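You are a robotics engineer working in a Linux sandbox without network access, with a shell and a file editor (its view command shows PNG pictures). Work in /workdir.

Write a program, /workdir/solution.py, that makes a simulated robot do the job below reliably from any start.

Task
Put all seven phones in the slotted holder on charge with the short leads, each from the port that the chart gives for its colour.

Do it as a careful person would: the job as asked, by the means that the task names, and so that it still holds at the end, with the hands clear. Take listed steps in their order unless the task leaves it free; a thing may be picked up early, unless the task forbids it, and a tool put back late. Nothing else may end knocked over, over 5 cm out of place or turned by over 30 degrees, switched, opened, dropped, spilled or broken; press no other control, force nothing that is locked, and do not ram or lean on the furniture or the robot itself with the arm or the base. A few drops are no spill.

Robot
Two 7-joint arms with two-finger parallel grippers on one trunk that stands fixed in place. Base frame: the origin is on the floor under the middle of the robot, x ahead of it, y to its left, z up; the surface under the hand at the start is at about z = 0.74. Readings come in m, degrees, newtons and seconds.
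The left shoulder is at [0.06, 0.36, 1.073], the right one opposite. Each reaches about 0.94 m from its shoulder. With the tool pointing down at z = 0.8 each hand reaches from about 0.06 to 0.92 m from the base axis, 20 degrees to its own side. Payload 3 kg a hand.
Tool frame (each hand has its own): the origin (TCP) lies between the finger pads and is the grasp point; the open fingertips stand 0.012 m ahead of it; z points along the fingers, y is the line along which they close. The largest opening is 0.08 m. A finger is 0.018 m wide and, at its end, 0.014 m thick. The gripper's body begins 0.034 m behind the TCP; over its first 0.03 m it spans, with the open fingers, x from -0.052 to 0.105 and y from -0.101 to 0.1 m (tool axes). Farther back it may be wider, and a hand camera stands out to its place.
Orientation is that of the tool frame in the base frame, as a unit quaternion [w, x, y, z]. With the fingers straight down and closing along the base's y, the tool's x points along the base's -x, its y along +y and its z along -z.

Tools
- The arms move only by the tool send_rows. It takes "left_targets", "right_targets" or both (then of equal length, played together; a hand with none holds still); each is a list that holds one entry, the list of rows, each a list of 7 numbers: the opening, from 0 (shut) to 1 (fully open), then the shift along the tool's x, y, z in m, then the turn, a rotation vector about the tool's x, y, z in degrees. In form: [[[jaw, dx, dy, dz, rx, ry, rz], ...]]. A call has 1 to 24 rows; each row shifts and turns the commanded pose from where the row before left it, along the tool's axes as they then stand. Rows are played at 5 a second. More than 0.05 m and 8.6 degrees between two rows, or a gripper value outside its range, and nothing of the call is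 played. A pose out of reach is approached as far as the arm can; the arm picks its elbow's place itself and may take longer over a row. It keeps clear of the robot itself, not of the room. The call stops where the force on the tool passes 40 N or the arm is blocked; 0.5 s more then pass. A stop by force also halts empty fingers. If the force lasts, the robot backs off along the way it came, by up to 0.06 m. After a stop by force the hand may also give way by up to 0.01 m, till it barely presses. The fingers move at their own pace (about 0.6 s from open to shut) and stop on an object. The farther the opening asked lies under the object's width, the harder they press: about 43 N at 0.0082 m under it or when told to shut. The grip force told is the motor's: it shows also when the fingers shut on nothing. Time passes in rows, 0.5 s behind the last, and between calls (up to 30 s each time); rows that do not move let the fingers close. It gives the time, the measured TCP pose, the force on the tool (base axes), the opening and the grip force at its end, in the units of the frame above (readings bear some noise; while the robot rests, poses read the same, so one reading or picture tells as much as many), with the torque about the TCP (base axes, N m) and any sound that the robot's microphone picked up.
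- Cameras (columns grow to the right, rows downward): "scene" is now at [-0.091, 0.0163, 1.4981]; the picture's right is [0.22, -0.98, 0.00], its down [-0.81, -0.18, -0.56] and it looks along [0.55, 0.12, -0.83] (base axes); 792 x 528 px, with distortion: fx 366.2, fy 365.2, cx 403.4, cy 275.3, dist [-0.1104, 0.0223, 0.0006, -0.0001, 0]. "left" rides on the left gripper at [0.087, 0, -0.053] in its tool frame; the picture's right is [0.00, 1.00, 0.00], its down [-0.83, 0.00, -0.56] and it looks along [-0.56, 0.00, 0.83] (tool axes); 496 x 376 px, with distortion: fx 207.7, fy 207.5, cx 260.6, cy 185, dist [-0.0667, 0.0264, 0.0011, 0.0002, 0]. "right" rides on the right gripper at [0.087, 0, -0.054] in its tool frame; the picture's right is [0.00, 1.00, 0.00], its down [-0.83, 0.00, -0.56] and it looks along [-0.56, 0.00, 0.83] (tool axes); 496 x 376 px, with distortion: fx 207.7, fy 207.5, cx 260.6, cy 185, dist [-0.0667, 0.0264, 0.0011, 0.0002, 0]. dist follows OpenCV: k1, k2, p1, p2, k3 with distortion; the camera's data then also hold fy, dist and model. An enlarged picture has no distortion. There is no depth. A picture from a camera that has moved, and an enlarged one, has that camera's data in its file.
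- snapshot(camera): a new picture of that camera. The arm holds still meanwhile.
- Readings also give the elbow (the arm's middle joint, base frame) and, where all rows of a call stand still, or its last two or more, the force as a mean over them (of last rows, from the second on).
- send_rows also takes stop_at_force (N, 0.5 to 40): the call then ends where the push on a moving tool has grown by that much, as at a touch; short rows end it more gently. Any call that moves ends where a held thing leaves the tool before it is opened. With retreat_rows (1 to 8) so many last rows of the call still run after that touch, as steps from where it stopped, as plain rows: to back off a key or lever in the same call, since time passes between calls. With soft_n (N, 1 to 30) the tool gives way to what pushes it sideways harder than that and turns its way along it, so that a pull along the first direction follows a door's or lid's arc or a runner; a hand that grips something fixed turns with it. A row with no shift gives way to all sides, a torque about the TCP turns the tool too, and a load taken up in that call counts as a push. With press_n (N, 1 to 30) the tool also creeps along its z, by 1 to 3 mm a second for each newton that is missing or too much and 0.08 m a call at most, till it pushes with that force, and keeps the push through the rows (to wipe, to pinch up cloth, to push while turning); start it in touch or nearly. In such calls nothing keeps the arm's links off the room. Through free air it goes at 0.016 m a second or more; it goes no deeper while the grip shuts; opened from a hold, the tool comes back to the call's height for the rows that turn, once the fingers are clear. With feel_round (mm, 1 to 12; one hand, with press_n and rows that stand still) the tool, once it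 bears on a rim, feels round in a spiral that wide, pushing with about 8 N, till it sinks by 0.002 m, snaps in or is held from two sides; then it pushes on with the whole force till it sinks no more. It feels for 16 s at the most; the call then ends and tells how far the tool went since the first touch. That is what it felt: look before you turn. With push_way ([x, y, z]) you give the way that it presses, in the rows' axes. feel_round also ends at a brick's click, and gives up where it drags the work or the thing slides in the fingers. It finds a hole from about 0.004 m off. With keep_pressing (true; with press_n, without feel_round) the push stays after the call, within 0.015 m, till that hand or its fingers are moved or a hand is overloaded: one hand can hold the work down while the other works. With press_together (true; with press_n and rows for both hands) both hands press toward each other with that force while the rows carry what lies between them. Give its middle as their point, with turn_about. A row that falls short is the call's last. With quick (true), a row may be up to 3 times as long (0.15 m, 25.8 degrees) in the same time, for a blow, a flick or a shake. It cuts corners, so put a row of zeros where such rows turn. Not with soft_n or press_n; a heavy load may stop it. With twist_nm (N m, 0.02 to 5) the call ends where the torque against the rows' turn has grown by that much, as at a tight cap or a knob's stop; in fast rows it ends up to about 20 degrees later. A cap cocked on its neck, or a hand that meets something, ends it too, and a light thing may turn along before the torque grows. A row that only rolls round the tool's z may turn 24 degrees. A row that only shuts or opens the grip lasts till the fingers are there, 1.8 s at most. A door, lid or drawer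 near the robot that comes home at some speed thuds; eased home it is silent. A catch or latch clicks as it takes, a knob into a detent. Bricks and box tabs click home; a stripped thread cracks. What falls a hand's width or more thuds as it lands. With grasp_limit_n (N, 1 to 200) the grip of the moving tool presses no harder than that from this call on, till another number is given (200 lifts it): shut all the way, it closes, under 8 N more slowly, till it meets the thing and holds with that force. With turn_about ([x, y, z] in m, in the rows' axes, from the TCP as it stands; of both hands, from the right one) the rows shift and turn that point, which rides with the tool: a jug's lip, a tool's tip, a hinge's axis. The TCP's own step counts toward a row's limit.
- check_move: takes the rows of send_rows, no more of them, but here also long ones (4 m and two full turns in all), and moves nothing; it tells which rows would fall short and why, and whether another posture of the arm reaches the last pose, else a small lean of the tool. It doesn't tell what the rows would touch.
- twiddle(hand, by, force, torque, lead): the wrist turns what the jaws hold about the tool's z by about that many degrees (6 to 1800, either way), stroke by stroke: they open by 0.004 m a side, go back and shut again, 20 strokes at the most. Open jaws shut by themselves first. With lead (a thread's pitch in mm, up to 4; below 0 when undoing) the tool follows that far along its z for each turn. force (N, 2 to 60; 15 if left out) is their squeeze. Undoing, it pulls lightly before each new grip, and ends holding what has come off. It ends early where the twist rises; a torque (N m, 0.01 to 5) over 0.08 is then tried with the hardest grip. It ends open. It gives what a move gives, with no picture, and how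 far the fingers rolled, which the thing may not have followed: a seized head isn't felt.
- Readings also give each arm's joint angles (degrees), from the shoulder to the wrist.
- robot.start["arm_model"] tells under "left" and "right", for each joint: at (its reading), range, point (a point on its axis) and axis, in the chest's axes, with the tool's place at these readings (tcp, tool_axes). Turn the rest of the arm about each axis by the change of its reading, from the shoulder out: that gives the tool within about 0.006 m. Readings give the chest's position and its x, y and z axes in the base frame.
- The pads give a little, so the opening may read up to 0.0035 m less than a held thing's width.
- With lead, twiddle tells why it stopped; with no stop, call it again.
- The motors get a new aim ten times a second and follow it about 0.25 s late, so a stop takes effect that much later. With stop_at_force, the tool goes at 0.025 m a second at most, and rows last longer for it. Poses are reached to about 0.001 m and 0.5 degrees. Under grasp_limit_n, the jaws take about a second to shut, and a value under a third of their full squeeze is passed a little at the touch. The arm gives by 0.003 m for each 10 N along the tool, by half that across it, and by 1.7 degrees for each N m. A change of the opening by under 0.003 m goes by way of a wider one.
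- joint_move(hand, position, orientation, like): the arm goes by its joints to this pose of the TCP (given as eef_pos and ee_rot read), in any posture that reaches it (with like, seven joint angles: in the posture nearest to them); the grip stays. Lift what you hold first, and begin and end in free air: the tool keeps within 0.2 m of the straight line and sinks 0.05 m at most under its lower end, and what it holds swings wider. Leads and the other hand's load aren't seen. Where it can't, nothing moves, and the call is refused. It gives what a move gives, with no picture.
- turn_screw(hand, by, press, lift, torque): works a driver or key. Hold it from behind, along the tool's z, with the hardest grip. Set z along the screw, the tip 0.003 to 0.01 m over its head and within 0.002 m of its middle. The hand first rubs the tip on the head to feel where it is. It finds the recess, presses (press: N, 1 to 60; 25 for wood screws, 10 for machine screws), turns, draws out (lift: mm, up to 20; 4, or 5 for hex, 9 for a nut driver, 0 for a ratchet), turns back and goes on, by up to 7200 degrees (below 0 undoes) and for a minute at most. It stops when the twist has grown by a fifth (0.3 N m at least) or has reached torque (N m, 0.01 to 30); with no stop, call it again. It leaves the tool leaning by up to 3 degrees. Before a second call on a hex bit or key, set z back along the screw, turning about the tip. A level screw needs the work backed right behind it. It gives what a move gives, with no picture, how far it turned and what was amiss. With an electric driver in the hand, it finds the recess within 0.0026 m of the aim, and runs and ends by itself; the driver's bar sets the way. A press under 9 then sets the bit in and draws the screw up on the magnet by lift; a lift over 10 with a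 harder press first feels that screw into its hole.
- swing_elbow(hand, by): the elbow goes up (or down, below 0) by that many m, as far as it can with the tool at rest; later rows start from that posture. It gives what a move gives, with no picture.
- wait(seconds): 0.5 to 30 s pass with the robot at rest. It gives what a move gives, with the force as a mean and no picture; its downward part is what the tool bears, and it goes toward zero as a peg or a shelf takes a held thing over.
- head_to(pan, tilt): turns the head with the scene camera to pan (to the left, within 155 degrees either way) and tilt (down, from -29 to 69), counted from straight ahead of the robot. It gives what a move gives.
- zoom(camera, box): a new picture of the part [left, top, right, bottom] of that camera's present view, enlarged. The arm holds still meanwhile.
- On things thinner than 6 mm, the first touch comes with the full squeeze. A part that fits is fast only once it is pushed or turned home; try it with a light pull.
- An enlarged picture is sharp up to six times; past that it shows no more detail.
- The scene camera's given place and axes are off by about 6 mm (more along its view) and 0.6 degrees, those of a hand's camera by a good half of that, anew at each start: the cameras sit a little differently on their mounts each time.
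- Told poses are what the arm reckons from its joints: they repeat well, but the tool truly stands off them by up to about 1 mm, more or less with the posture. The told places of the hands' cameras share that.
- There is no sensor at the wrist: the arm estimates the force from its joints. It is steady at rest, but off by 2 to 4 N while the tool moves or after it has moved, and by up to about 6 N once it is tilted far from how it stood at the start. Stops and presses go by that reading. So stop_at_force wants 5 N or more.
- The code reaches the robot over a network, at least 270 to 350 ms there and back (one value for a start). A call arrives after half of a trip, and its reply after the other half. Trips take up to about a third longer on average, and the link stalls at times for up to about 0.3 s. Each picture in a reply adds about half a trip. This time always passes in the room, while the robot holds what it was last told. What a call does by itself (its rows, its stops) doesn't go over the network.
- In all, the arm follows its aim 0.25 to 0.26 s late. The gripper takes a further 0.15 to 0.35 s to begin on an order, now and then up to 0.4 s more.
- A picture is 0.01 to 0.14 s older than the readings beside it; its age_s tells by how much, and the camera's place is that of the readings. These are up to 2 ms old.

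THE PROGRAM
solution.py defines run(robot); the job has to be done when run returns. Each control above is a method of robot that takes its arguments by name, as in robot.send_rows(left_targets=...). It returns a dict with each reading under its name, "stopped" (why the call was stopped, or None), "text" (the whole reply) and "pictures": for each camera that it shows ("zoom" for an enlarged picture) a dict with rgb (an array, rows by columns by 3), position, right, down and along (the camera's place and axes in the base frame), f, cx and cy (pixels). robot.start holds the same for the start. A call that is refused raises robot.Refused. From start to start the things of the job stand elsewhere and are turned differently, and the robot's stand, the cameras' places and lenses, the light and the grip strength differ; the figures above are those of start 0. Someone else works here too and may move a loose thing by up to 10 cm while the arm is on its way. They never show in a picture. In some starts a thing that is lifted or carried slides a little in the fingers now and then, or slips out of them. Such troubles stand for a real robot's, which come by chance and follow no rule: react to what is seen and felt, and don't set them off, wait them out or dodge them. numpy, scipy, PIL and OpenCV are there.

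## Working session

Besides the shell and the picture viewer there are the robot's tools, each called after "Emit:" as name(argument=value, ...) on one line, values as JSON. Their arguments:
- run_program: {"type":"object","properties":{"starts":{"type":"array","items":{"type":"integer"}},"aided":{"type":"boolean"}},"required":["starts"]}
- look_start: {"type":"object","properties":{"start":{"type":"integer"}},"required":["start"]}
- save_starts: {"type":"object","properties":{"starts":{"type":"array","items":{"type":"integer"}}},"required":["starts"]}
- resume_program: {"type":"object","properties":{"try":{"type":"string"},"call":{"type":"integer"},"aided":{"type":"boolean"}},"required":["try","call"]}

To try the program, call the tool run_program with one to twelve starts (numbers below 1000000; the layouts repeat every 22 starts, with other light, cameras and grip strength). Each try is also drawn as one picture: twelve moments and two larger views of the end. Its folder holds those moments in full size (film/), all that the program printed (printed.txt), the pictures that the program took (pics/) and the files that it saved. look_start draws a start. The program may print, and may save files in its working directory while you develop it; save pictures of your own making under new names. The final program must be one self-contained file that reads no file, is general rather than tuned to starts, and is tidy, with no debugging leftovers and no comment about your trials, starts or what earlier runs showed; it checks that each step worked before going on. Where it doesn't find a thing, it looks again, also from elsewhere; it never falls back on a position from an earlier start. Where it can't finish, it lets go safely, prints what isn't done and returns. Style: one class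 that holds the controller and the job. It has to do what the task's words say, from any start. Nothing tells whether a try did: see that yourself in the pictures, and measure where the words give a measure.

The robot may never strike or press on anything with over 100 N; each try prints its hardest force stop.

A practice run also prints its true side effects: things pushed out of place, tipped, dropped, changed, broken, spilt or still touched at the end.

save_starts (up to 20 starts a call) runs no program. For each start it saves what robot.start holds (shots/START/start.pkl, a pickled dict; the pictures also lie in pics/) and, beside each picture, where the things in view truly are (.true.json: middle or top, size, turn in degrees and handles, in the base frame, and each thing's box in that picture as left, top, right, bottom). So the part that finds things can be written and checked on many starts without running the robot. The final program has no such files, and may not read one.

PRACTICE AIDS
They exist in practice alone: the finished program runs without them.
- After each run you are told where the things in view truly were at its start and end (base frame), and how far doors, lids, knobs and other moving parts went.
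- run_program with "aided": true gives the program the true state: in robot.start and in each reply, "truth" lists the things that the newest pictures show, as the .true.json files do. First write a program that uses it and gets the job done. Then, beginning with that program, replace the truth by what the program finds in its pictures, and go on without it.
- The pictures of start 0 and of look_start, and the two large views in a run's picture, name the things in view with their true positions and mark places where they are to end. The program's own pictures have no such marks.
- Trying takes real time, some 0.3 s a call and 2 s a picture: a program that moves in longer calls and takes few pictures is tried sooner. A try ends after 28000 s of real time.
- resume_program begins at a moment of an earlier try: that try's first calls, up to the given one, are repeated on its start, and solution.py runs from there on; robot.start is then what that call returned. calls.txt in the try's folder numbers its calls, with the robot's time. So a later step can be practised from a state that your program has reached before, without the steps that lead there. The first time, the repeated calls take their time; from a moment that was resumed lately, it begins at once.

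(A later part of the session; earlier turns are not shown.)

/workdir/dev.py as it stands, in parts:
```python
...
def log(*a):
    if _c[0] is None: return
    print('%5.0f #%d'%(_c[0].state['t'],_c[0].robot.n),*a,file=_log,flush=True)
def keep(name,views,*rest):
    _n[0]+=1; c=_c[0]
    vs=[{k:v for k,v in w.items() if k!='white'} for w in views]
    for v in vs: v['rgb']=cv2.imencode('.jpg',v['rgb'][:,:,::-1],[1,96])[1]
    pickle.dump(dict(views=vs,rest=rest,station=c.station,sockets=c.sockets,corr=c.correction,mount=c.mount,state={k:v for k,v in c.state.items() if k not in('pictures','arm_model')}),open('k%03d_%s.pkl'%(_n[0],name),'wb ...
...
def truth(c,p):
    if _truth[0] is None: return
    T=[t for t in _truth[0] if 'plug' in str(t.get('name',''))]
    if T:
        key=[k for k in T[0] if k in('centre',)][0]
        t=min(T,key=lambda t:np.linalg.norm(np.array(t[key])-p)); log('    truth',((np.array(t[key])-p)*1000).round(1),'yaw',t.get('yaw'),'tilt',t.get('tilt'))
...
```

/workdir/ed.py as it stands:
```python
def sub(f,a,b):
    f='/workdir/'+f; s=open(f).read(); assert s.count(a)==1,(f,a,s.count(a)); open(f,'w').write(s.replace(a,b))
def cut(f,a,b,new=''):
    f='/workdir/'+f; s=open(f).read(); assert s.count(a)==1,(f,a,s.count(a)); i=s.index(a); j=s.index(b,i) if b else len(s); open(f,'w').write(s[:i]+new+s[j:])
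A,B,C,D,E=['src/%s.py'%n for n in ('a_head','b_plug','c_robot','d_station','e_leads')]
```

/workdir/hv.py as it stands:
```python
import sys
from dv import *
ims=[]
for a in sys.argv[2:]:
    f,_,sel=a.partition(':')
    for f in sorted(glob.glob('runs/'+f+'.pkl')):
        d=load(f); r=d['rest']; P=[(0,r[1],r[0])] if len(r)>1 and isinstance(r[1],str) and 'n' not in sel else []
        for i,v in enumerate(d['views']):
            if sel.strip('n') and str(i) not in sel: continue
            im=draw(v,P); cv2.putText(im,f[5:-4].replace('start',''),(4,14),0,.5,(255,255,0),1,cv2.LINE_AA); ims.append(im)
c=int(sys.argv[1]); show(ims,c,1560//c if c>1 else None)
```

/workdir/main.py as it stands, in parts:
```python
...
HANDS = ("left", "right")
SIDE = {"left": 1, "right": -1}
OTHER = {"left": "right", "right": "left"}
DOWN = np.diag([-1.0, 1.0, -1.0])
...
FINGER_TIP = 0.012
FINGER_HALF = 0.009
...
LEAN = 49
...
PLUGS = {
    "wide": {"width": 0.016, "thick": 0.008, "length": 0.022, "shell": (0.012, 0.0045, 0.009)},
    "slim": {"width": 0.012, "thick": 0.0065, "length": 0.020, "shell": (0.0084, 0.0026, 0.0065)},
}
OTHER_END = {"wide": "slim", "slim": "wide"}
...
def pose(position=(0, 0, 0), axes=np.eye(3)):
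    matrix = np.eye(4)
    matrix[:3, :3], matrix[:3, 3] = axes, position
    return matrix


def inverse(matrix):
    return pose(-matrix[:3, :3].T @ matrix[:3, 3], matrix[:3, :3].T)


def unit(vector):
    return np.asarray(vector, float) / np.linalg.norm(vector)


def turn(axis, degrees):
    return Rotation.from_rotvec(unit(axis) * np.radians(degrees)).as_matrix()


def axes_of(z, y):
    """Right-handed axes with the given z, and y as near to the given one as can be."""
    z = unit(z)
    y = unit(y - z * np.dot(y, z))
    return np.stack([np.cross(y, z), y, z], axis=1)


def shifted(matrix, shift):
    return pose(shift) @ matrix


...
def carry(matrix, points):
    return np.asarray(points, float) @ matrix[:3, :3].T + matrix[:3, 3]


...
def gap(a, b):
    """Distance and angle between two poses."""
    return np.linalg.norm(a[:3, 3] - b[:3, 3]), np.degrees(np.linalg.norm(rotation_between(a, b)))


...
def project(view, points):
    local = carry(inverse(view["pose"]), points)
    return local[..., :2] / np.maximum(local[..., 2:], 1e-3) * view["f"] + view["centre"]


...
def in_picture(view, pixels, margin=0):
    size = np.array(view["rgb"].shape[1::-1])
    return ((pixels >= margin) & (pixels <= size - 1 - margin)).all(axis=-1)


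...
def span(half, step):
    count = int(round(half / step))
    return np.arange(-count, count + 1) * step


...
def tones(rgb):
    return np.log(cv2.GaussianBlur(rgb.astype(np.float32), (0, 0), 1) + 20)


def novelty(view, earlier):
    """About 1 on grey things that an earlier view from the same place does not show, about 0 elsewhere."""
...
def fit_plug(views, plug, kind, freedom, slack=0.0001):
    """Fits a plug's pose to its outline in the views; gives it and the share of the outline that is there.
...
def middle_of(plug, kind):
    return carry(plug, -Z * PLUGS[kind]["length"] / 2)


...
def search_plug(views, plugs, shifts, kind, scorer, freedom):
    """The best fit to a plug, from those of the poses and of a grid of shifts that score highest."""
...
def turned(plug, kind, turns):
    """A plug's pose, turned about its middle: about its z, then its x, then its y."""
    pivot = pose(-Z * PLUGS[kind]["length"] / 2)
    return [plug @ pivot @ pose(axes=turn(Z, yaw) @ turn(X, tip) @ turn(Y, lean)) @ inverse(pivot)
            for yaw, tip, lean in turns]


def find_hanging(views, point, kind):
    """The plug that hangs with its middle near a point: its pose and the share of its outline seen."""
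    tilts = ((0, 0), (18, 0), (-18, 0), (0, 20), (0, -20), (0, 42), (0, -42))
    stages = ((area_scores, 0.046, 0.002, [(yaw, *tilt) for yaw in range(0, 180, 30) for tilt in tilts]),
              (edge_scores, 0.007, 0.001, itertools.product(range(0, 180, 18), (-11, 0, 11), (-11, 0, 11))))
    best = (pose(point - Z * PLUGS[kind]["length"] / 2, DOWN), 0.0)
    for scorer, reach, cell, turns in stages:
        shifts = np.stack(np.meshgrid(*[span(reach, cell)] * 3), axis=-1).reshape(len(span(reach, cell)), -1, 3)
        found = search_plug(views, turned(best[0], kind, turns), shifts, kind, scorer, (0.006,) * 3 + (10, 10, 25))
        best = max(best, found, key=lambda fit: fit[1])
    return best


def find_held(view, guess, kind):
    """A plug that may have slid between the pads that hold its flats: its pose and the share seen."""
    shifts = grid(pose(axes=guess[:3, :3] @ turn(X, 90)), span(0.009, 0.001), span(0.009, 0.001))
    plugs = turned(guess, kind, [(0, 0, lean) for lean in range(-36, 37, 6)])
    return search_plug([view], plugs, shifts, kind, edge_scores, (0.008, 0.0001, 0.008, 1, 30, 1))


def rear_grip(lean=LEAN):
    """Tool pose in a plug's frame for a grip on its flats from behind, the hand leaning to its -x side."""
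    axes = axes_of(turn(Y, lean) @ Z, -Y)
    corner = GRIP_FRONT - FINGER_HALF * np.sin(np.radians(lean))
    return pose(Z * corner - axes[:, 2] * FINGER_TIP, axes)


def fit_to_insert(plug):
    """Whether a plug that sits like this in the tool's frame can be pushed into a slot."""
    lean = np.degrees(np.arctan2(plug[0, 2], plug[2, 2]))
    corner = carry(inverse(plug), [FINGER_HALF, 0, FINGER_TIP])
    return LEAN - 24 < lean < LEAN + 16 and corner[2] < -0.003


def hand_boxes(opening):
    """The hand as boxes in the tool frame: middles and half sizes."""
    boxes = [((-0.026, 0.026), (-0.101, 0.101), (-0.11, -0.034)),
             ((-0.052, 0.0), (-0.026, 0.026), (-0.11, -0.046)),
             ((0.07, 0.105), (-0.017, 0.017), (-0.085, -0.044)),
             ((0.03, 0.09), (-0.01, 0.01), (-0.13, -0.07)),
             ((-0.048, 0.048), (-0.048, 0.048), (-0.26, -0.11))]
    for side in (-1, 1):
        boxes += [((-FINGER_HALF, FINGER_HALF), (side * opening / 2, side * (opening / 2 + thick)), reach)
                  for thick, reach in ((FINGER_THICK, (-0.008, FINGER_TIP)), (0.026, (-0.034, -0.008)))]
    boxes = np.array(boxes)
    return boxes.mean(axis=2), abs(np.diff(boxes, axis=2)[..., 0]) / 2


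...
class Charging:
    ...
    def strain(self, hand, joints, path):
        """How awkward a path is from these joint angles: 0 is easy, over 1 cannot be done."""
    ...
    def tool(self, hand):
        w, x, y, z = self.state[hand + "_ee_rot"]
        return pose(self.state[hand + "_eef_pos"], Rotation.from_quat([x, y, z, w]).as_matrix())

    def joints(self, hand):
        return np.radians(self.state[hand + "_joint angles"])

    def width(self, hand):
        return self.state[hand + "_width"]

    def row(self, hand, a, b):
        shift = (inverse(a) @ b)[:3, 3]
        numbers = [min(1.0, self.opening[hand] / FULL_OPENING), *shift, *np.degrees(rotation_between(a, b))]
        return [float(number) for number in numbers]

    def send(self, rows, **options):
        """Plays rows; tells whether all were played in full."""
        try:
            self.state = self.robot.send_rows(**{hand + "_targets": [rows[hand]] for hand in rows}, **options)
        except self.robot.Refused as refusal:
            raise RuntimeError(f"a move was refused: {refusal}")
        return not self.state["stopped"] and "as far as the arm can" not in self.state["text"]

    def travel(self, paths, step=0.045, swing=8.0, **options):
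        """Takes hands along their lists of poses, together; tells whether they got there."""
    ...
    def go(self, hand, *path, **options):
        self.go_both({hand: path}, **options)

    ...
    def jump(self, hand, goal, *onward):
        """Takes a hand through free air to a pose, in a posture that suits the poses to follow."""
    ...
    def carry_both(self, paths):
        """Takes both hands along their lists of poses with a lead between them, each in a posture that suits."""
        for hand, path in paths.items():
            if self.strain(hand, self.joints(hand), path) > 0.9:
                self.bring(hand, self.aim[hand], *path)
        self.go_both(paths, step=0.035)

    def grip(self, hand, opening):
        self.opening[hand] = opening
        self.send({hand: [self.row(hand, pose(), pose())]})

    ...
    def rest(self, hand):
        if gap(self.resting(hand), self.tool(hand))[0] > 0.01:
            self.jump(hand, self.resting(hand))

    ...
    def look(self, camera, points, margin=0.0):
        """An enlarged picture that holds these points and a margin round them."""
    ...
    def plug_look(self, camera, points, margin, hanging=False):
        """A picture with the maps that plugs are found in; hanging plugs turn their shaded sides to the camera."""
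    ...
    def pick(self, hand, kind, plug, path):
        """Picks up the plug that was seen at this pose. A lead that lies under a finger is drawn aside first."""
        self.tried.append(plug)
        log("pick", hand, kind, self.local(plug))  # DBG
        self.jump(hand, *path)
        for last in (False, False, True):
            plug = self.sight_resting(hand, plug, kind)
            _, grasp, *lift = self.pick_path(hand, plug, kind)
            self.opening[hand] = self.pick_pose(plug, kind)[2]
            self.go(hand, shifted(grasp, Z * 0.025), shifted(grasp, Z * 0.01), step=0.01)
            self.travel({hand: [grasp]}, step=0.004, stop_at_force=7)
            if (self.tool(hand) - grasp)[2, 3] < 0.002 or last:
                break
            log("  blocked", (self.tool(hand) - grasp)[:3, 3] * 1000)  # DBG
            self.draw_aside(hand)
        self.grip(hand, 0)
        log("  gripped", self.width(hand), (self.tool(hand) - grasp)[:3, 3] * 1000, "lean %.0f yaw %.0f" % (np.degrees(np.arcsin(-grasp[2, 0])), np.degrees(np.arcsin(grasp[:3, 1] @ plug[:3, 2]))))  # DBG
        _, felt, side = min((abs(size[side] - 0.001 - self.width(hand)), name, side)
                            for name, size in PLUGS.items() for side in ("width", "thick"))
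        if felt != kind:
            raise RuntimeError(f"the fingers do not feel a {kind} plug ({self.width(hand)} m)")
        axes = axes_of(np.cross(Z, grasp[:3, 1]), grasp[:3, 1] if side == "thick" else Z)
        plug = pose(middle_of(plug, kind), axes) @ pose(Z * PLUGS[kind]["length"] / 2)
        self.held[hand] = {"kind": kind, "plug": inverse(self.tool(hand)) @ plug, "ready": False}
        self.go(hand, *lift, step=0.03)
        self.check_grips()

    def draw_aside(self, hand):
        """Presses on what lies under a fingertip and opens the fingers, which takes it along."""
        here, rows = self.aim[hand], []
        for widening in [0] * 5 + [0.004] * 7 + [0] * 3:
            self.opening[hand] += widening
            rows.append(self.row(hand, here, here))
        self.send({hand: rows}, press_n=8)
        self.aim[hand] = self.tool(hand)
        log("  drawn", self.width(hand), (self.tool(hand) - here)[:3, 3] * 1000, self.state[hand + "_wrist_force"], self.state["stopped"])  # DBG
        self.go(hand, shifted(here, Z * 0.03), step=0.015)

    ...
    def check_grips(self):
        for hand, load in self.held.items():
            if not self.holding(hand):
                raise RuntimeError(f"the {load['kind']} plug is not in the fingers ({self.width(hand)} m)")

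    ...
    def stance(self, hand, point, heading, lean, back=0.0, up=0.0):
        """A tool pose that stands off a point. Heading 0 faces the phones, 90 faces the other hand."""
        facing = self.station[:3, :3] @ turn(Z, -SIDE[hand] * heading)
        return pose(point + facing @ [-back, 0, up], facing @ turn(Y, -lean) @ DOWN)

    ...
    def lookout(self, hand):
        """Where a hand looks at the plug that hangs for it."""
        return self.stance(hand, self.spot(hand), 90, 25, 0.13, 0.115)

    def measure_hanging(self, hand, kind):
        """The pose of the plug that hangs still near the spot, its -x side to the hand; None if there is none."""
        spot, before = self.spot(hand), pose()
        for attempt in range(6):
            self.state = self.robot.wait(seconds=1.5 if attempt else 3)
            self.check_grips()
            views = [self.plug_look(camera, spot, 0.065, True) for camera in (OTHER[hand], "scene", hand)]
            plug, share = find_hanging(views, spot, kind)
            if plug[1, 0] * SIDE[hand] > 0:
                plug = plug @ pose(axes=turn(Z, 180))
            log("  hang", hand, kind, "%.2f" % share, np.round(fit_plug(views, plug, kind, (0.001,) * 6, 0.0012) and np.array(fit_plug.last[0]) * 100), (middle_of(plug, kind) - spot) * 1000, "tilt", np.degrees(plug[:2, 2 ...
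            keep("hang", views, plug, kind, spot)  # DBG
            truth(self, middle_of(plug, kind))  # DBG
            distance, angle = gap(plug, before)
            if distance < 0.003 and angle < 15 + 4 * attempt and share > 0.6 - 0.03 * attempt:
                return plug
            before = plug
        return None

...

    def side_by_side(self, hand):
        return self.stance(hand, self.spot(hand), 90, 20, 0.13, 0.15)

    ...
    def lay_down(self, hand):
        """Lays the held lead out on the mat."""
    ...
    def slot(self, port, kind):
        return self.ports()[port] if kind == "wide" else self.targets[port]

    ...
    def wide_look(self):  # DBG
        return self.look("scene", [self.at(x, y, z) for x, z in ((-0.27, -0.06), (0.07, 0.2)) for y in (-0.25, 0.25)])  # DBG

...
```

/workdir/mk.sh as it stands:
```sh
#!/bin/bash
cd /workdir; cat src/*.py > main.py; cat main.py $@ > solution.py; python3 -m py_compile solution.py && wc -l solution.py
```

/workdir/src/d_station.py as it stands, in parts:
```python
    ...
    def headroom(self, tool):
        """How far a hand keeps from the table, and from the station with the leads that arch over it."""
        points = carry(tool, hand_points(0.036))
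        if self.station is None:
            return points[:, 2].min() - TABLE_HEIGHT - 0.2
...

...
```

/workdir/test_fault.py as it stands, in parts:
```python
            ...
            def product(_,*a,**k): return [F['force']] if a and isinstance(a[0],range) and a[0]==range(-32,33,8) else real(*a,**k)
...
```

View /workdir/viz/a.png

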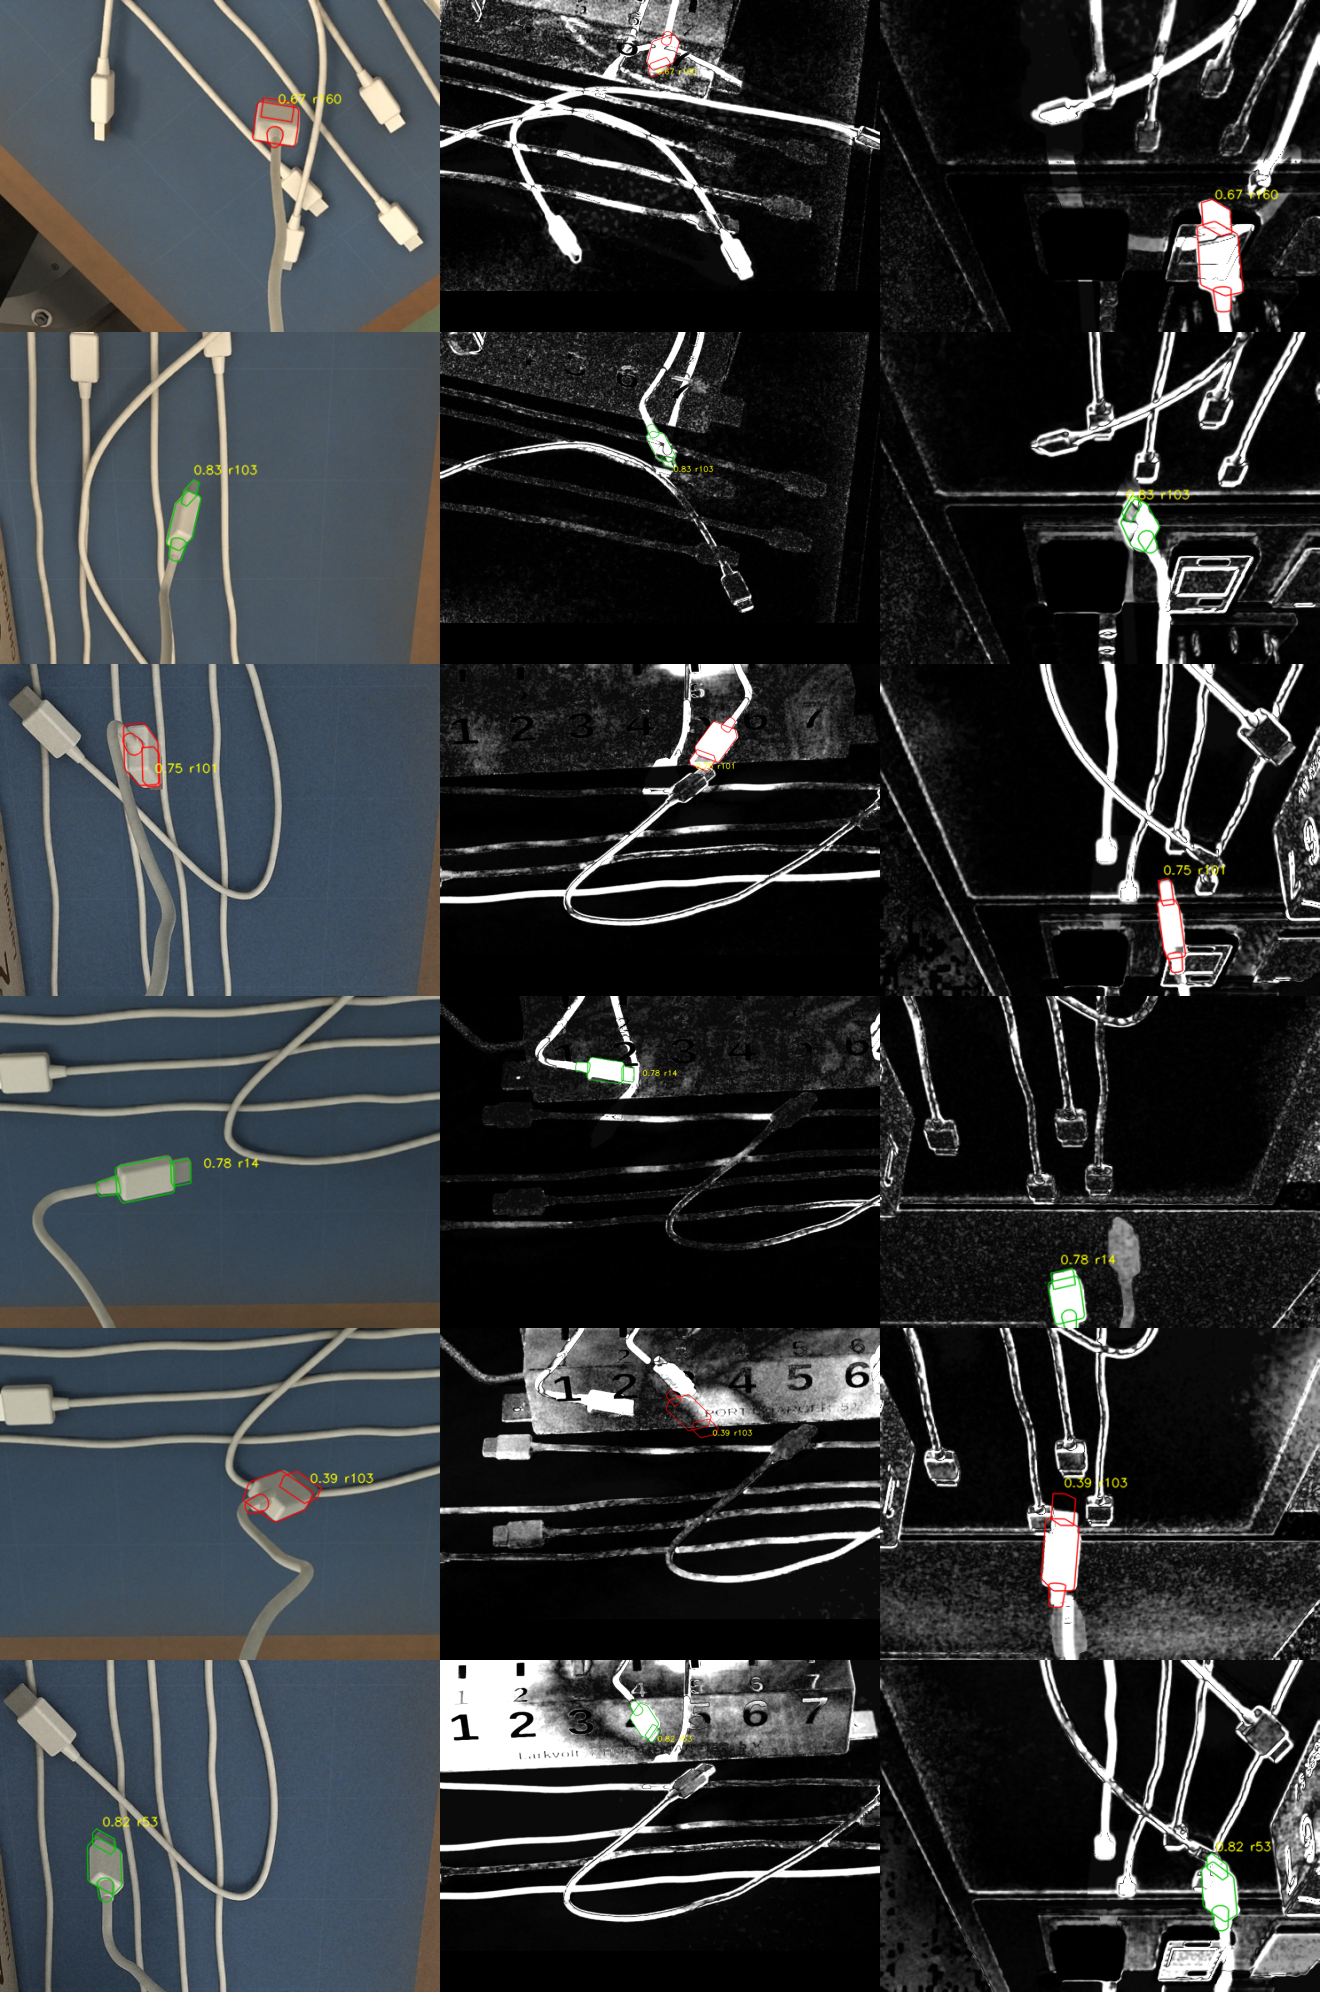

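```bash
cd /workdir; sed -n 3,12p runs/024_start4/log.txt | cut -c1-160; grep -E '^(3[6-9]|4[0-9]) ' runs/024_start4/moves.txt | cut -c1-250; grep -E '^ *(3[3-9][0-9]) ' runs/024_start15/log.txt | cut -c1-160; grep -h -E 'blocked|drawn' runs/02[1-4]_start*/log.txt | cut -c1-150; grep -E '^ *(9[89][0-9]|10[0-9][0-9]) ' runs/024_start7/log.txt | grep -v -E 'truth|hang' | cut -c1-160; ls runs/024_start15 runs/024_start7 | grep -E 'trouble|pick' | tr '\n' ' '
```

```text
   56 #30 step 1 [] {}
   56 #33 choose 1.41 {'lw': 1.45, 'ls': 1.87, 'rw': 1.87, 'rs': 1.45}
   56 #33 pick right slim [-222 -186 3.2] head -88 pitch -2 roll 0
   72 #38   fit 0.95 top 0.96 [-221 -187 4.3] head -89 pitch 1 roll 0 crowd 0.00
   76 #40   blocked [0.2 0.4 5.1]
   79 #41   drawn 0.0436 [-0.2  2.  -6.3] [0.4, 0.9, 1.1] stopped in row 9 (right hand): the force on the tool passed its limit at 40 N (the readings are from a
   86 #46   fit 0.92 top 0.96 [-221 -186 4.4] head -89 pitch 1 roll 0 crowd 0.00
   92 #49   gripped 0.0112 [-0.2 -0.1 -0.1] lean 14 yaw 32
   94 #50 step 1 [] {'r': ('slim', False)}
  105 #57   hang left wide 0.65 [58. 61. 78.] [15.3 -5.5  2. ] tilt [ 1. -3.] twist -2
37 72.4 send_ r n5 p[0.348, -0.112, 0.791] q[-12, 19, 45, 158, 6, 8, -97] F[0.3, 2.3, 1.9] w0.0499  (17 8) 
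39 74.9 send_ r n4 p[0.348, -0.112, 0.765] q[-4, 24, 36, 157, 2, 4, -96] F[0.1, 1.0, 0.6] w0.0319  (3 4) 
40 76.4 send_ r n3 p[0.349, -0.112, 0.76] q[-3, 24, 35, 157, 2, 4, -95] F[-0.6, 1.7, 0.4] w0.0319 stopped in row 3 (right hand): the force on the tool changed by as much as was asked; the commanded pose now l (1 3) 
41 79.1 send_ r n15 p[0.348, -0.11, 0.754] q[-1, 26, 33, 156, 2, 2, -95] F[0.4, 0.9, 1.1] w0.0436 stopped in row 9 (right hand): the force on the tool passed its limit at 40 N (the readings are from after the 
42 81.1 send_ r n3 p[0.349, -0.112, 0.791] q[-13, 19, 45, 158, 4, 9, -96] F[0.3, -0.3, 1.7] w0.0594  (4 4) 
43 83.0 send_ r n5 p[0.336, -0.091, 0.829] q[38, 8, 10, 152, -42, 35, -36] F[-0.8, -0.9, 0.5] w0.0495  (18 10) 
45 86.0 send_ r n5 p[0.349, -0.112, 0.791] q[-9, 18, 44, 158, 13, 8, -102] F[0.1, -0.2, 0.8] w0.0495  (19 9) 
47 88.5 send_ r n4 p[0.348, -0.112, 0.765] q[-2, 23, 36, 157, 10, 4, -100] F[1.5, 1.3, 2.0] w0.0315  (2 4) 
48 90.0 send_ r n3 p[0.348, -0.112, 0.756] q[0, 25, 34, 157, 9, 2, -100] F[0.6, 0.5, 1.4] w0.0315  (1 2) 
49 91.5 send_ r n1 p[0.348, -0.112, 0.755] q[0, 25, 34, 156, 9, 2, -100] F[0.9, 0.5, 0.6] w0.0112  
  334 #182 PLAN whole (-24, 0)
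  334 #182 step 2 [] {}
  334 #185 choose 1.49 {'lw': 1.43, 'ls': 1.86, 'rw': 1.86, 'rs': 1.43}
  334 #185 pick left wide [-233 121 4.0] head 96 pitch -0 roll 1
  354 #191   fit 0.98 top 0.99 [-230 122 1.9] head 95 pitch -0 roll 1 crowd 0.01
  358 #193   blocked [0.7 0.1 2.3]
  362 #194   drawn 0.0595 [-0.5 -0.5 -0.4] [0.5, 2.5, 6.2] None
  368 #199   fit 0.98 top 0.98 [-231 122 3.3] head 96 pitch 1 roll -0 crowd 1.00
  372 #201   blocked [ 0.1 -0.3  8.2]
  376 #202   drawn 0.0599 [-0.1  0.6 -9.5] [-0.3, 2.0, 7.3] None
  382 #207   fit 0.97 top 0.99 [-231 123 3.2] head 98 pitch 0 roll 1 crowd 1.00
  387 #210   gripped 0.0 [-0.2 -0.4  8.4] lean -0 yaw 24
  387 #210 TROUBLE advance the fingers do not feel a wide plug (0.0 m)
  391 #215   DRIFT left 116 [-89.  54.  93. 168. -79.  56.  19.] [-10. -17.  49. 174.  37.  21. -55.] step 10 q6 52
  695 #404   blocked [-0.2 -0.2  6.4]
  699 #405   drawn 0.0493 [-0.2  0.5 -0.4] [-4.5, 1.5, 10.3] None
  384 #210   blocked [0.1 0.3 2. ]
  388 #211   drawn 0.0498 [-0.8 -0.4 -0.1] [-2.7, 0.2, 7.4] None
  398 #218   blocked [ 0.9 -0.1  2.2]
  402 #219   drawn 0.0495 [-1.  -0.9 -0.3] [-2.6, 0.8, 7.8] None
  358 #193   blocked [0.7 0.1 2.3]
  362 #194   drawn 0.0595 [-0.5 -0.5 -0.4] [0.5, 2.5, 6.2] None
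  372 #201   blocked [ 0.1 -0.3  8.2]
  376 #202   drawn 0.0599 [-0.1  0.6 -9.5] [-0.3, 2.0, 7.3] None
   76 #40   blocked [0.2 0.4 5.1]
   79 #41   drawn 0.0436 [-0.2  2.  -6.3] [0.4, 0.9, 1.1] stopped in row 9 (right hand): the force on the tool passed its limit at 40 N (the readings 
  594 #339   blocked [-0.1 -0.1  6.1]
  598 #340   drawn 0.0637 [-1.7 -0.5 -0.6] [-4.9, -2.3, 8.0] None
  982 #572   bring right 0.76 stages 4
  997 #581 HEARD ['heard: pop']
 1008 #586 step 4 [] {'r': ('slim', True)}
 1068 #626 step 4 [] {}
 1068 #629 choose 1.80 {'lw': 1.67, 'ls': 1.98, 'rw': 1.98, 'rs': 1.67}
 1068 #629 pick left wide [-190 64 4.5] head 119 pitch 1 roll 2
 1086 #637   fit 0.99 top 0.99 [-188 63 3.4] head 118 pitch 0 roll -1 crowd 0.00
 1091 #640   gripped 0.0149 [-0.3 -0.4  0.3] lean 14 yaw -24
 1093 #641 step 4 [] {'l': ('wide', False)}
k002_pick.pkl k003_trouble.pkl k005_pick.pkl k011_trouble.pkl k014_trouble.pkl k017_trouble.pkl k019_pick.pkl k020_pick.pkl k021_pick.pkl k022_trouble.pkl k024_pick.pkl k025_trouble.pkl k027_pick.pkl k035_pick.pkl k040_trouble.pkl k047_pick.pkl k002_pick.pkl k008_trouble.pkl k037_pick.pkl k038_pick.pkl k039_trouble.pkl k041_pick.pkl k051_trouble.pkl k053_pick.pkl k054_trouble.pkl k056_pick.pkl k069_trouble.pkl k071_pick.pkl 
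```

```bash
cd /workdir; grep -E '^(19[0-9]|20[0-9]|21[0-5]) ' runs/024_start15/moves.txt | cut -c1-150;  grep -E '^ *(9[0-9][0-9]|10[0-6][0-9]) ' runs/024_start7/log.txt | grep -v -E 'truth|slots' | cut -c1-120; cat runs/022_start*/moves.txt | python3 -c "
import sys,re,collections
c=collections.Counter()
for l in sys.stdin:
    for m in re.finditer(r'([lr]) n(\d+) p\[([^\]]*)\] q\[([^\]]*)\]',l):
        q=eval(m[4]); p=eval(m[3])
        if abs(q[5])<20: c[(round(p[2],1),abs(q[5])//5*5)]+=1
print(sorted(c.items()))"; python3 hv.py 3 '024_start15/k019_pick' '024_start15/k020_pick' '024_start15/k021_pick' '024_start7/k054_trouble' '024_start7/k069_trouble'
```

```text
190 353.9 send_ l n3 p[0.338, 0.225, 0.789] q[-76, 59, 74, 162, -94, 56, 22] F[0.4, 0.5, 0.0] w0.0497  (10 56) 
192 356.3 send_ l n4 p[0.339, 0.225, 0.764] q[-72, 60, 68, 160, -99, 55, 24] F[1.1, 0.1, 0.3] w0.0316  (2 56) 
193 358.0 send_ l n3 p[0.34, 0.225, 0.756] q[-70, 61, 66, 159, -101, 55, 25] F[1.0, 1.6, 1.6] w0.0315 stopped in row 3 (left hand): the force on the t
194 362.3 send_ l n15 p[0.339, 0.225, 0.756] q[-70, 61, 66, 159, -101, 54, 25] F[0.5, 2.5, 6.2] w0.0595  
195 364.0 send_ l n3 p[0.339, 0.226, 0.783] q[-74, 58, 73, 161, -95, 55, 22] F[0.2, 1.2, -1.2] w0.0601  (2 55) 
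196 365.9 send_ l n3 p[0.351, 0.204, 0.828] q[-58, 54, 82, 150, -67, 76, 20] F[1.1, 0.6, -2.2] w0.0501  (11 62) 
198 368.3 send_ l n3 p[0.338, 0.226, 0.789] q[-76, 58, 74, 162, -94, 55, 23] F[-0.1, 0.6, -0.7] w0.0501  (10 55) 
200 370.8 send_ l n4 p[0.339, 0.225, 0.764] q[-72, 59, 68, 160, -99, 54, 25] F[0.8, 1.2, 0.3] w0.0320  (2 54) 
201 372.2 send_ l n3 p[0.338, 0.226, 0.762] q[-71, 59, 68, 160, -99, 54, 25] F[0.2, 0.7, 1.2] w0.0320 stopped in row 3 (left hand): the force on the t
202 376.3 send_ l n15 p[0.338, 0.226, 0.752] q[-70, 60, 65, 159, -101, 53, 26] F[-0.3, 2.0, 7.3] w0.0599  
203 377.7 send_ l n3 p[0.338, 0.225, 0.79] q[-75, 56, 74, 162, -93, 53, 23] F[-0.1, 0.7, -0.5] w0.0599  (3 53) 
204 379.3 send_ l n3 p[0.35, 0.204, 0.828] q[-58, 53, 82, 150, -66, 75, 20] F[0.3, 0.2, -1.4] w0.0499  (11 60) 
206 381.9 send_ l n3 p[0.339, 0.226, 0.787] q[-75, 56, 74, 162, -93, 53, 25] F[1.1, 0.4, 0.3] w0.0499  (11 53) 
208 384.3 send_ l n4 p[0.339, 0.226, 0.762] q[-70, 58, 67, 159, -98, 52, 27] F[-0.5, 0.6, 1.8] w0.0319  (2 53) 
209 385.7 send_ l n3 p[0.339, 0.225, 0.762] q[-70, 58, 67, 159, -98, 52, 27] F[-0.1, 0.5, 2.0] w0.0320 stopped in row 3 (left hand): the force on the 
210 387.3 send_ l n1 p[0.339, 0.226, 0.762] q[-70, 58, 67, 159, -98, 52, 27] F[0.1, 0.1, -0.2] w0.0000  
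214 390.9 send_ l n1 p[0.339, 0.226, 0.762] q[-70, 58, 67, 159, -99, 52, 28] F[-0.6, 0.4, 0.6] w0.0120  
215 395.4 send_ l n3 p[0.319, 0.226, 0.851] q[-10, -17, 49, 174, 37, 21, -55] F[0.4, 0.7, -0.6] w0.0120  (10 52) 
  903 #525   taken 0.0058 kink 4
  903 #525 step 7 [] {'l': ('wide', True), 'r': ('slim', True)}
  909 #527   bring right 0.77 stages 4
  917 #535   inspect right slim 0.87 [-0.3  0.9  1.6] tilt 2
  922 #537   touch right slim [0.1 0.4 5. ] True
  924 #538   felt [0.6 0.6 2. ] False [0.7, -0.6, 12.8] 
  935 #545 step 7 ['slim'] {'l': ('wide', True)}
  943 #547   bring left 0.95 stages 4
  951 #555   inspect left wide 0.81 [1.4 0.3 1.3] tilt -1
  956 #557   touch left wide [0.1 0.2 2.6] False
  959 #558   felt [-0.9 -0.1 -0.7] True [-0.3, 0.1, 1.3] it sank and bears again, or is held from
  976 #570 PLAN None (24, 14)
  976 #570 step 4 ['slim'] {}
  982 #572   bring right 0.76 stages 4
  997 #581 HEARD ['heard: pop']
 1008 #586 step 4 [] {'r': ('slim', True)}
 1019 #593   hang left wide 0.30 [18. 26. 43.] [34.3 17.6 47.9] tilt [ -3. -35.] twist 84
 1024 #597   hang left wide 0.30 [17. 25. 43.] [34.3 17.6 47.9] tilt [ -3. -35.] twist 84
 1029 #601   hang left wide 0.30 [18. 27. 44.] [34.3 17.7 48. ] tilt [ -3. -36.] twist 85
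 1034 #605   hang left wide 0.27 [19. 31. 30.] [ 28.6 -37.7  33.1] tilt [  8. -41.] twist -6
 1039 #609   hang left wide 0.30 [17. 26. 44.] [34.4 17.6 48. ] tilt [ -3. -35.] twist 84
 1044 #613   hang left wide 0.30 [25. 21. 44.] [34.  18.2 46.3] tilt [ -8. -33.] twist -75
 1060 #619 TROUBLE advance the hanging wide plug could not be taken
 1068 #626 step 4 [] {}
 1068 #629 choose 1.80 {'lw': 1.67, 'ls': 1.98, 'rw': 1.98, 'rs': 1.67}
 1068 #629 pick left wide [-190 64 4.5] head 119 pitch 1 roll 2
[((0.8, 0), 61), ((0.8, 5), 87), ((0.8, 10), 111), ((0.8, 15), 139), ((0.9, 0), 25), ((0.9, 5), 40), ((0.9, 10), 25), ((0.9, 15), 74), ((1.0, 0), 8), ((1.0, 5), 6), ((1.0, 10), 2), ((1.0, 15), 12)]
```

View /workdir/viz/a.png

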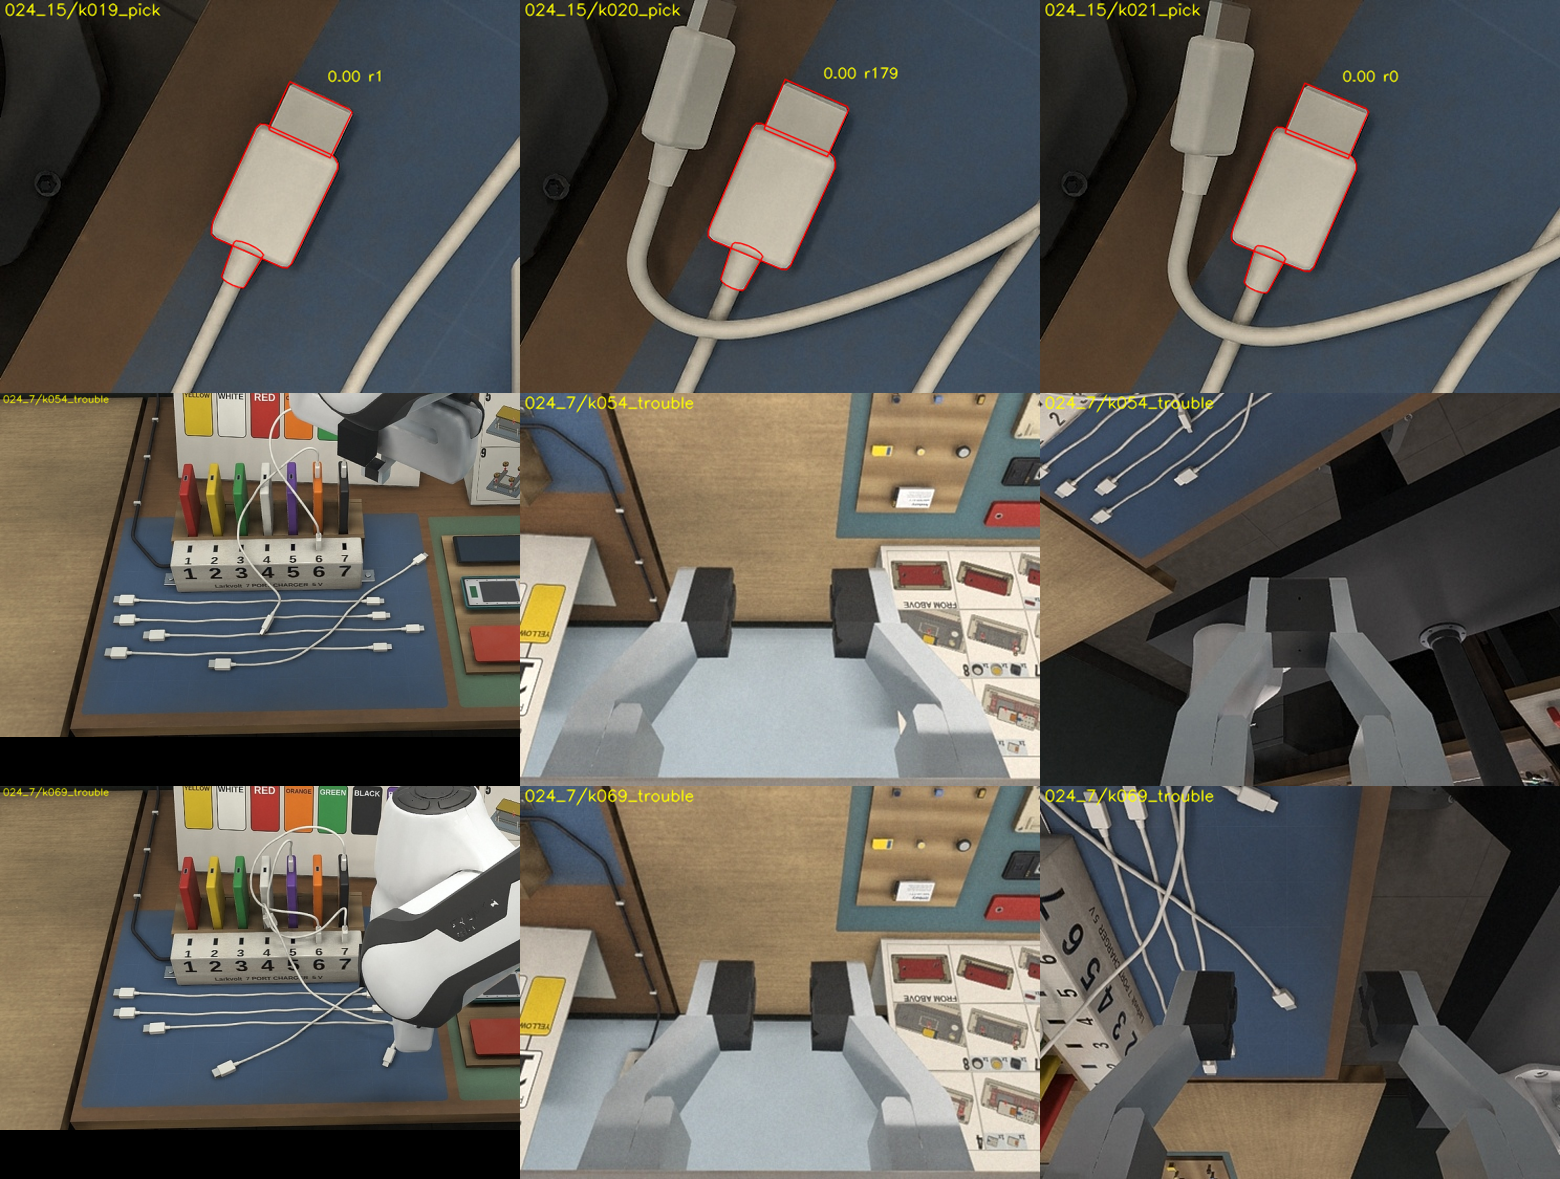

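```bash
cd /workdir; cp -r src src_old3; cat > p7.py <<'E'
from ed import *
cut(B,'def find_hanging(','def find_held(','''def tilted(point, kind, spacing, rolls):
    """Poses of a plug with its middle at a point: tip down, and tilted every way until it is level."""
    return [pose(point, turn(Z, way) @ turn(X, tilt) @ DOWN @ turn(Z, roll)) @ pose(Z * PLUGS[kind]["length"] / 2)
            for tilt in range(0, 91, spacing) for roll in range(0, 180, 180 // rolls)
            for way in np.linspace(0, 360, 1 + int(360 / spacing * np.sin(np.radians(tilt))), endpoint=False)]


def find_hanging(views, point, kind):
    """The plug that hangs with its middle near a point: its pose and the share of its outline seen.

    If none hangs straight there, the search takes in more room and all the ways that a kink may turn it.
    """
    def search(plugs, scorer, reach, cell, play=10):
        shifts = np.stack(np.meshgrid(*[span(reach, cell)] * 3), axis=-1).reshape(len(span(reach, cell)), -1, 3)
        plug, share = search_plug(views, plugs, shifts, kind, scorer, (0.006,) * 3 + (play, play, 25))
        return plug, share * all(in_picture(view, project(view, middle_of(plug, kind))) for view in views)

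    def refined(*fits):
        plug = max(fits, key=lambda fit: fit[1])[0]
        turns = itertools.product(range(0, 180, 18), (-11, 0, 11), (-11, 0, 11))
        return [*fits, search(turned(plug, kind, turns), edge_scores, 0.007, 0.001)]

    tilts = ((0, 0), (18, 0), (-18, 0), (0, 20), (0, -20), (0, 42), (0, -42))
    turns = [(yaw, *tilt) for yaw in range(0, 180, 30) for tilt in tilts]
    straight = pose(point - Z * PLUGS[kind]["length"] / 2, DOWN)
    fits = refined(search(turned(straight, kind, turns), area_scores, 0.046, 0.002))
    if max(share for _, share in fits) < 0.58:
        rough = search(tilted(point + Z * 0.025, kind, 30, 3), area_scores, 0.063, 0.003, 15)
        fits += refined(rough, search(tilted(middle_of(rough[0], kind), kind, 22, 4), area_scores, 0.014, 0.002, 15))
    return max(fits, key=lambda fit: fit[1])


''')
cut(B,'def fit_to_insert(','def hand_boxes(','''def grip_lean(plug):
    """The angle between the fingers and a plug that sits like this in the tool's frame."""
    return np.degrees(np.arctan2(plug[0, 2], plug[2, 2]))


def fit_to_insert(plug):
    """Whether a plug that sits like this in the tool's frame can be pushed into a slot."""
    corner = carry(inverse(plug), [FINGER_HALF, 0, FINGER_TIP])
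    return LEAN - 24 < grip_lean(plug) < LEAN + 16 and corner[2] < -0.003


''')
cut(E,'''        self.grip(hand, 0)
        log("  gripped"''','''        self.go(hand, *lift, step=0.03)''','''        felt = self.close_on(hand, kind, middle_of(plug, kind), plug[:3, 2] * [1, 1, 0])
        log("  gripped", self.width(hand), (self.tool(hand) - grasp)[:3, 3] * 1000, "lean %.0f yaw %.0f" % (np.degrees(np.arcsin(-grasp[2, 0])), np.degrees(np.arcsin(grasp[:3, 1] @ plug[:3, 2]))))  # DBG
        if felt != kind:
            del self.held[hand]
            raise RuntimeError(f"the fingers do not feel a {kind} plug ({self.width(hand)} m)")
''')
sub(E,'''    def draw_aside(self, hand):''','''    def close_on(self, hand, kind, middle, axis):
        """Shuts the fingers on a plug, which turns its flats or its edges to them; gives the kind that they feel."""
        self.grip(hand, 0)
        _, felt, side = min((abs(size[side] - 0.001 - self.width(hand)), name, side)
                            for name, size in PLUGS.items() for side in ("width", "thick"))
        across, along = axes_of(self.tool(hand)[:3, 1], axis).T[[2, 1]]
        axes = axes_of(along, across if side == "thick" else np.cross(along, across))
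        plug = pose(middle, axes) @ pose(Z * PLUGS[kind]["length"] / 2)
        self.held[hand] = {"kind": kind, "plug": inverse(self.tool(hand)) @ plug, "ready": False}
        return felt

    def draw_aside(self, hand):''')
cut(E,'    def measure_hanging(','    def side_by_side(','''    def backdrops(self, hand):
        """What the head and this hand see behind the plug that hangs for it; the plug is lifted away meanwhile."""
        holder = OTHER[hand]
        here = self.aim[holder]
        self.travel({holder: [shifted(here, Z * 0.07)]}, step=0.015)
        views = [self.look(camera, self.spot(hand) + Z * 0.02, 0.085) for camera in ("scene", hand)]
        self.go(holder, here, step=0.015)
        return views

    def measure_hanging(self, hand, kind):
        """The pose of the plug that hangs still near the spot; None if there is none."""
        spot, before, backdrops = self.spot(hand), pose(), []
        for attempt in range(7):
            self.state = self.robot.wait(seconds=1.5 if attempt else 3)
            self.check_grips()
            frame = (spot + Z * 0.02, 0.085) if backdrops else (spot, 0.065)
            views = [self.plug_look(camera, *frame, True) for camera in ("scene", hand, OTHER[hand])]
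            for view, backdrop in zip(views, backdrops):
                view.update(white=novelty(view, backdrop), shade=tones(view["rgb"]))
            plug, share = find_hanging(views, spot, kind)
            log("  hang", hand, kind, "%.2f" % share, np.round(fit_plug(views, plug, kind, (0.001,) * 6, 0.0012) and np.array(fit_plug.last[0]) * 100), (middle_of(plug, kind) - spot) * 1000, "tilt", np.degrees(np.arcsin(plug[:2, 2])).round(), "twist %.0f" % (np.degrees(np.arctan(plug[0, 0] / plug[1, 0]))), "B" * bool(backdrops))  # DBG
            keep("hang", views + backdrops, plug, kind, spot)  # DBG
            truth(self, middle_of(plug, kind))  # DBG
            distance, angle = min(gap(plug @ pose(axes=turn(Z, half)), before) for half in (0, 180))[0], min(gap(plug @ pose(axes=turn(Z, half)), before)[1] for half in (0, 180))
            if distance < 0.003 and angle < 15 + 4 * attempt and share > 0.6 - 0.02 * attempt:
                return plug
            if attempt and share < 0.54 and not backdrops:
                backdrops = self.backdrops(hand)
            before = plug
        return None

    def hanging_grip(self, hand, plug):
        """The best grip on a hanging plug: its cost, whether it is one to plug in with, and the poses that lead to it.

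        The hand leans far enough to miss the cable. The fingers turn a slightly twisted plug as they close.
        """
        usual, options = self.stance(hand, plug[:3, 3], 90, LEAN), []
        for spin in np.arange(0, 360, 7.2):
            facing = plug @ pose(axes=turn(Z, spin))
            kink, twist = np.degrees(np.arcsin(facing[2, 0])), abs((spin + 90) % 180 - 90)
            lean = max(LEAN + np.clip(kink, -1, 18) - kink, LEAN - 20)
            ready = twist < 15 and lean < LEAN + 15
            grasp = facing @ (rear_grip(lean) if ready else pose(Z * 0.006) @ rear_grip(lean) @ pose(Z * 0.007))
            cost = gap(grasp, usual)[1] + (twist / 2 if ready else 50)
            options.append((cost, ready, [shifted(grasp, Z * 0.01 - facing[:3, 0] * 0.035), grasp]))
        return min(options, key=lambda option: option[0])

    def rehang(self, hand, plug, kind, attempt):
        """Moves and turns the other hand, so that the plug that hangs like this comes to hang better for this one."""
        holder, options = OTHER[hand], []
        place = self.spot(hand) + [-0.008 * attempt, 0, 0.008 * attempt + 0.06 * (1 + plug[2, 2])]
        for spin in range(-120, 121, 10):
            move = pose(place, turn(Z, spin)) @ pose(-middle_of(plug, kind))
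            goal = move @ self.aim[holder]
            in_the_way = max(0, -goal[0, 0]) + 4 * max(0, -goal[1, 0] * SIDE[holder] - 0.4)
            options.append((self.hanging_grip(hand, move @ plug)[0] + 0.1 * abs(spin) + 25 * in_the_way, goal))
        for cost, goal in sorted(options, key=lambda option: option[0]):
            if self.strain(holder, self.joints(holder), [goal]) < 0.9:
                log("  shift holder", np.round(gap(goal, self.aim[holder]), 3).tolist(), "cost %.0f" % cost)  # DBG
                self.travel({holder: [shifted(goal, Z * 0.015), goal]}, step=0.01, swing=5)
                return

    def take_hanging(self, hand):
        """Takes the plug that hangs from the other hand: by its flats from behind if it can, else any way."""
        holder = OTHER[hand]
        kind = OTHER_END[self.held[holder]["kind"]]
        path = [self.lookout(hand), self.stance(hand, self.spot(hand), 90, LEAN, 0.008, 0.015), self.side_by_side(hand)]
        self.opening[hand] = 0.036
        if self.strain(hand, self.joints(hand), path) > 0.7 or gap(self.aim[hand], path[0])[0] > 0.01:
            self.jump(hand, *path)
        for attempt in range(4):
            plug = self.measure_hanging(hand, kind)
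            if plug is None:
                break
            cost, ready, (before, grasp) = self.hanging_grip(hand, plug)
            log("  grip cost %.0f" % cost, ready, "room %.3f" % min(map(self.headroom, (before, grasp))), "strain %.2f" % self.strain(hand, self.joints(hand), [before, grasp]))  # DBG
            if (cost > 34 + 35 * attempt or min(self.headroom(before), self.headroom(grasp)) < 0.004
                    or self.strain(hand, self.joints(hand), [before, grasp]) > 0.95):
                self.rehang(hand, plug, kind, attempt)
                continue
            self.go(hand, before, swing=6)
            self.go(hand, grasp, step=0.012)
            self.close_on(hand, kind, middle_of(plug, kind), plug[:3, 2])
            self.held[hand]["ready"] = ready
            log("  taken", self.width(hand), "lean %.0f" % grip_lean(self.held[hand]["plug"]), ready)  # DBG
            self.check_grips()
            if plug[2, 2] > -0.94 and not (ready and self.held[holder]["ready"]):
                self.straighten(hand)
            return
        self.rest(hand)
        self.lay_down(holder)
        raise RuntimeError(f"the hanging {kind} plug could not be taken")

    def straighten(self, puller):
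        """Draws the lead gently taut between the hands, in line with both plugs, which takes kinks out of it."""
        leans = {hand: grip_lean(load["plug"]) for hand, load in self.held.items()}
        middle, lean = (self.spot("left") + self.spot("right")) / 2 + Z * 0.16, max(sum(leans.values()) / 2 - 90, -12)
        paths = {}
        for hand, load in self.held.items():
            slope = np.radians(np.clip((leans[hand] - leans[OTHER[hand]]) / 2, -25, 25))
            taut = self.stance(hand, middle, 90, lean, 0.165 * np.cos(slope), 0.165 * np.sin(slope))
            paths[hand] = [self.side_by_side(hand), taut @ pose(-middle_of(load["plug"], load["kind"]))]
        self.carry_both(paths)
        away = -carry(inverse(self.tool(puller)), self.tool(OTHER[puller])[:3, 3])
        keep("slack", [self.wide_look()])  # DBG
        self.send({puller: [self.row(puller, pose(), pose())] * 24}, press_n=7, push_way=unit(away).tolist())
        log("  stretched", np.round(list(leans.values())), "%.3f" % np.linalg.norm(np.subtract(*[middle_of(self.tool(h) @ l["plug"], l["kind"]) for h, l in self.held.items()])), [self.state[h + "_wrist_force"] for h in HANDS], self.state["stopped"])  # DBG
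        keep("taut", [self.wide_look()])  # DBG
        self.aim[puller] = self.tool(puller)
        self.go(puller, paths[puller][1], step=0.02)
        self.check_grips()

''')
E
python3 p7.py; ./mk.sh dev.py
```

```text
1772 solution.py
```

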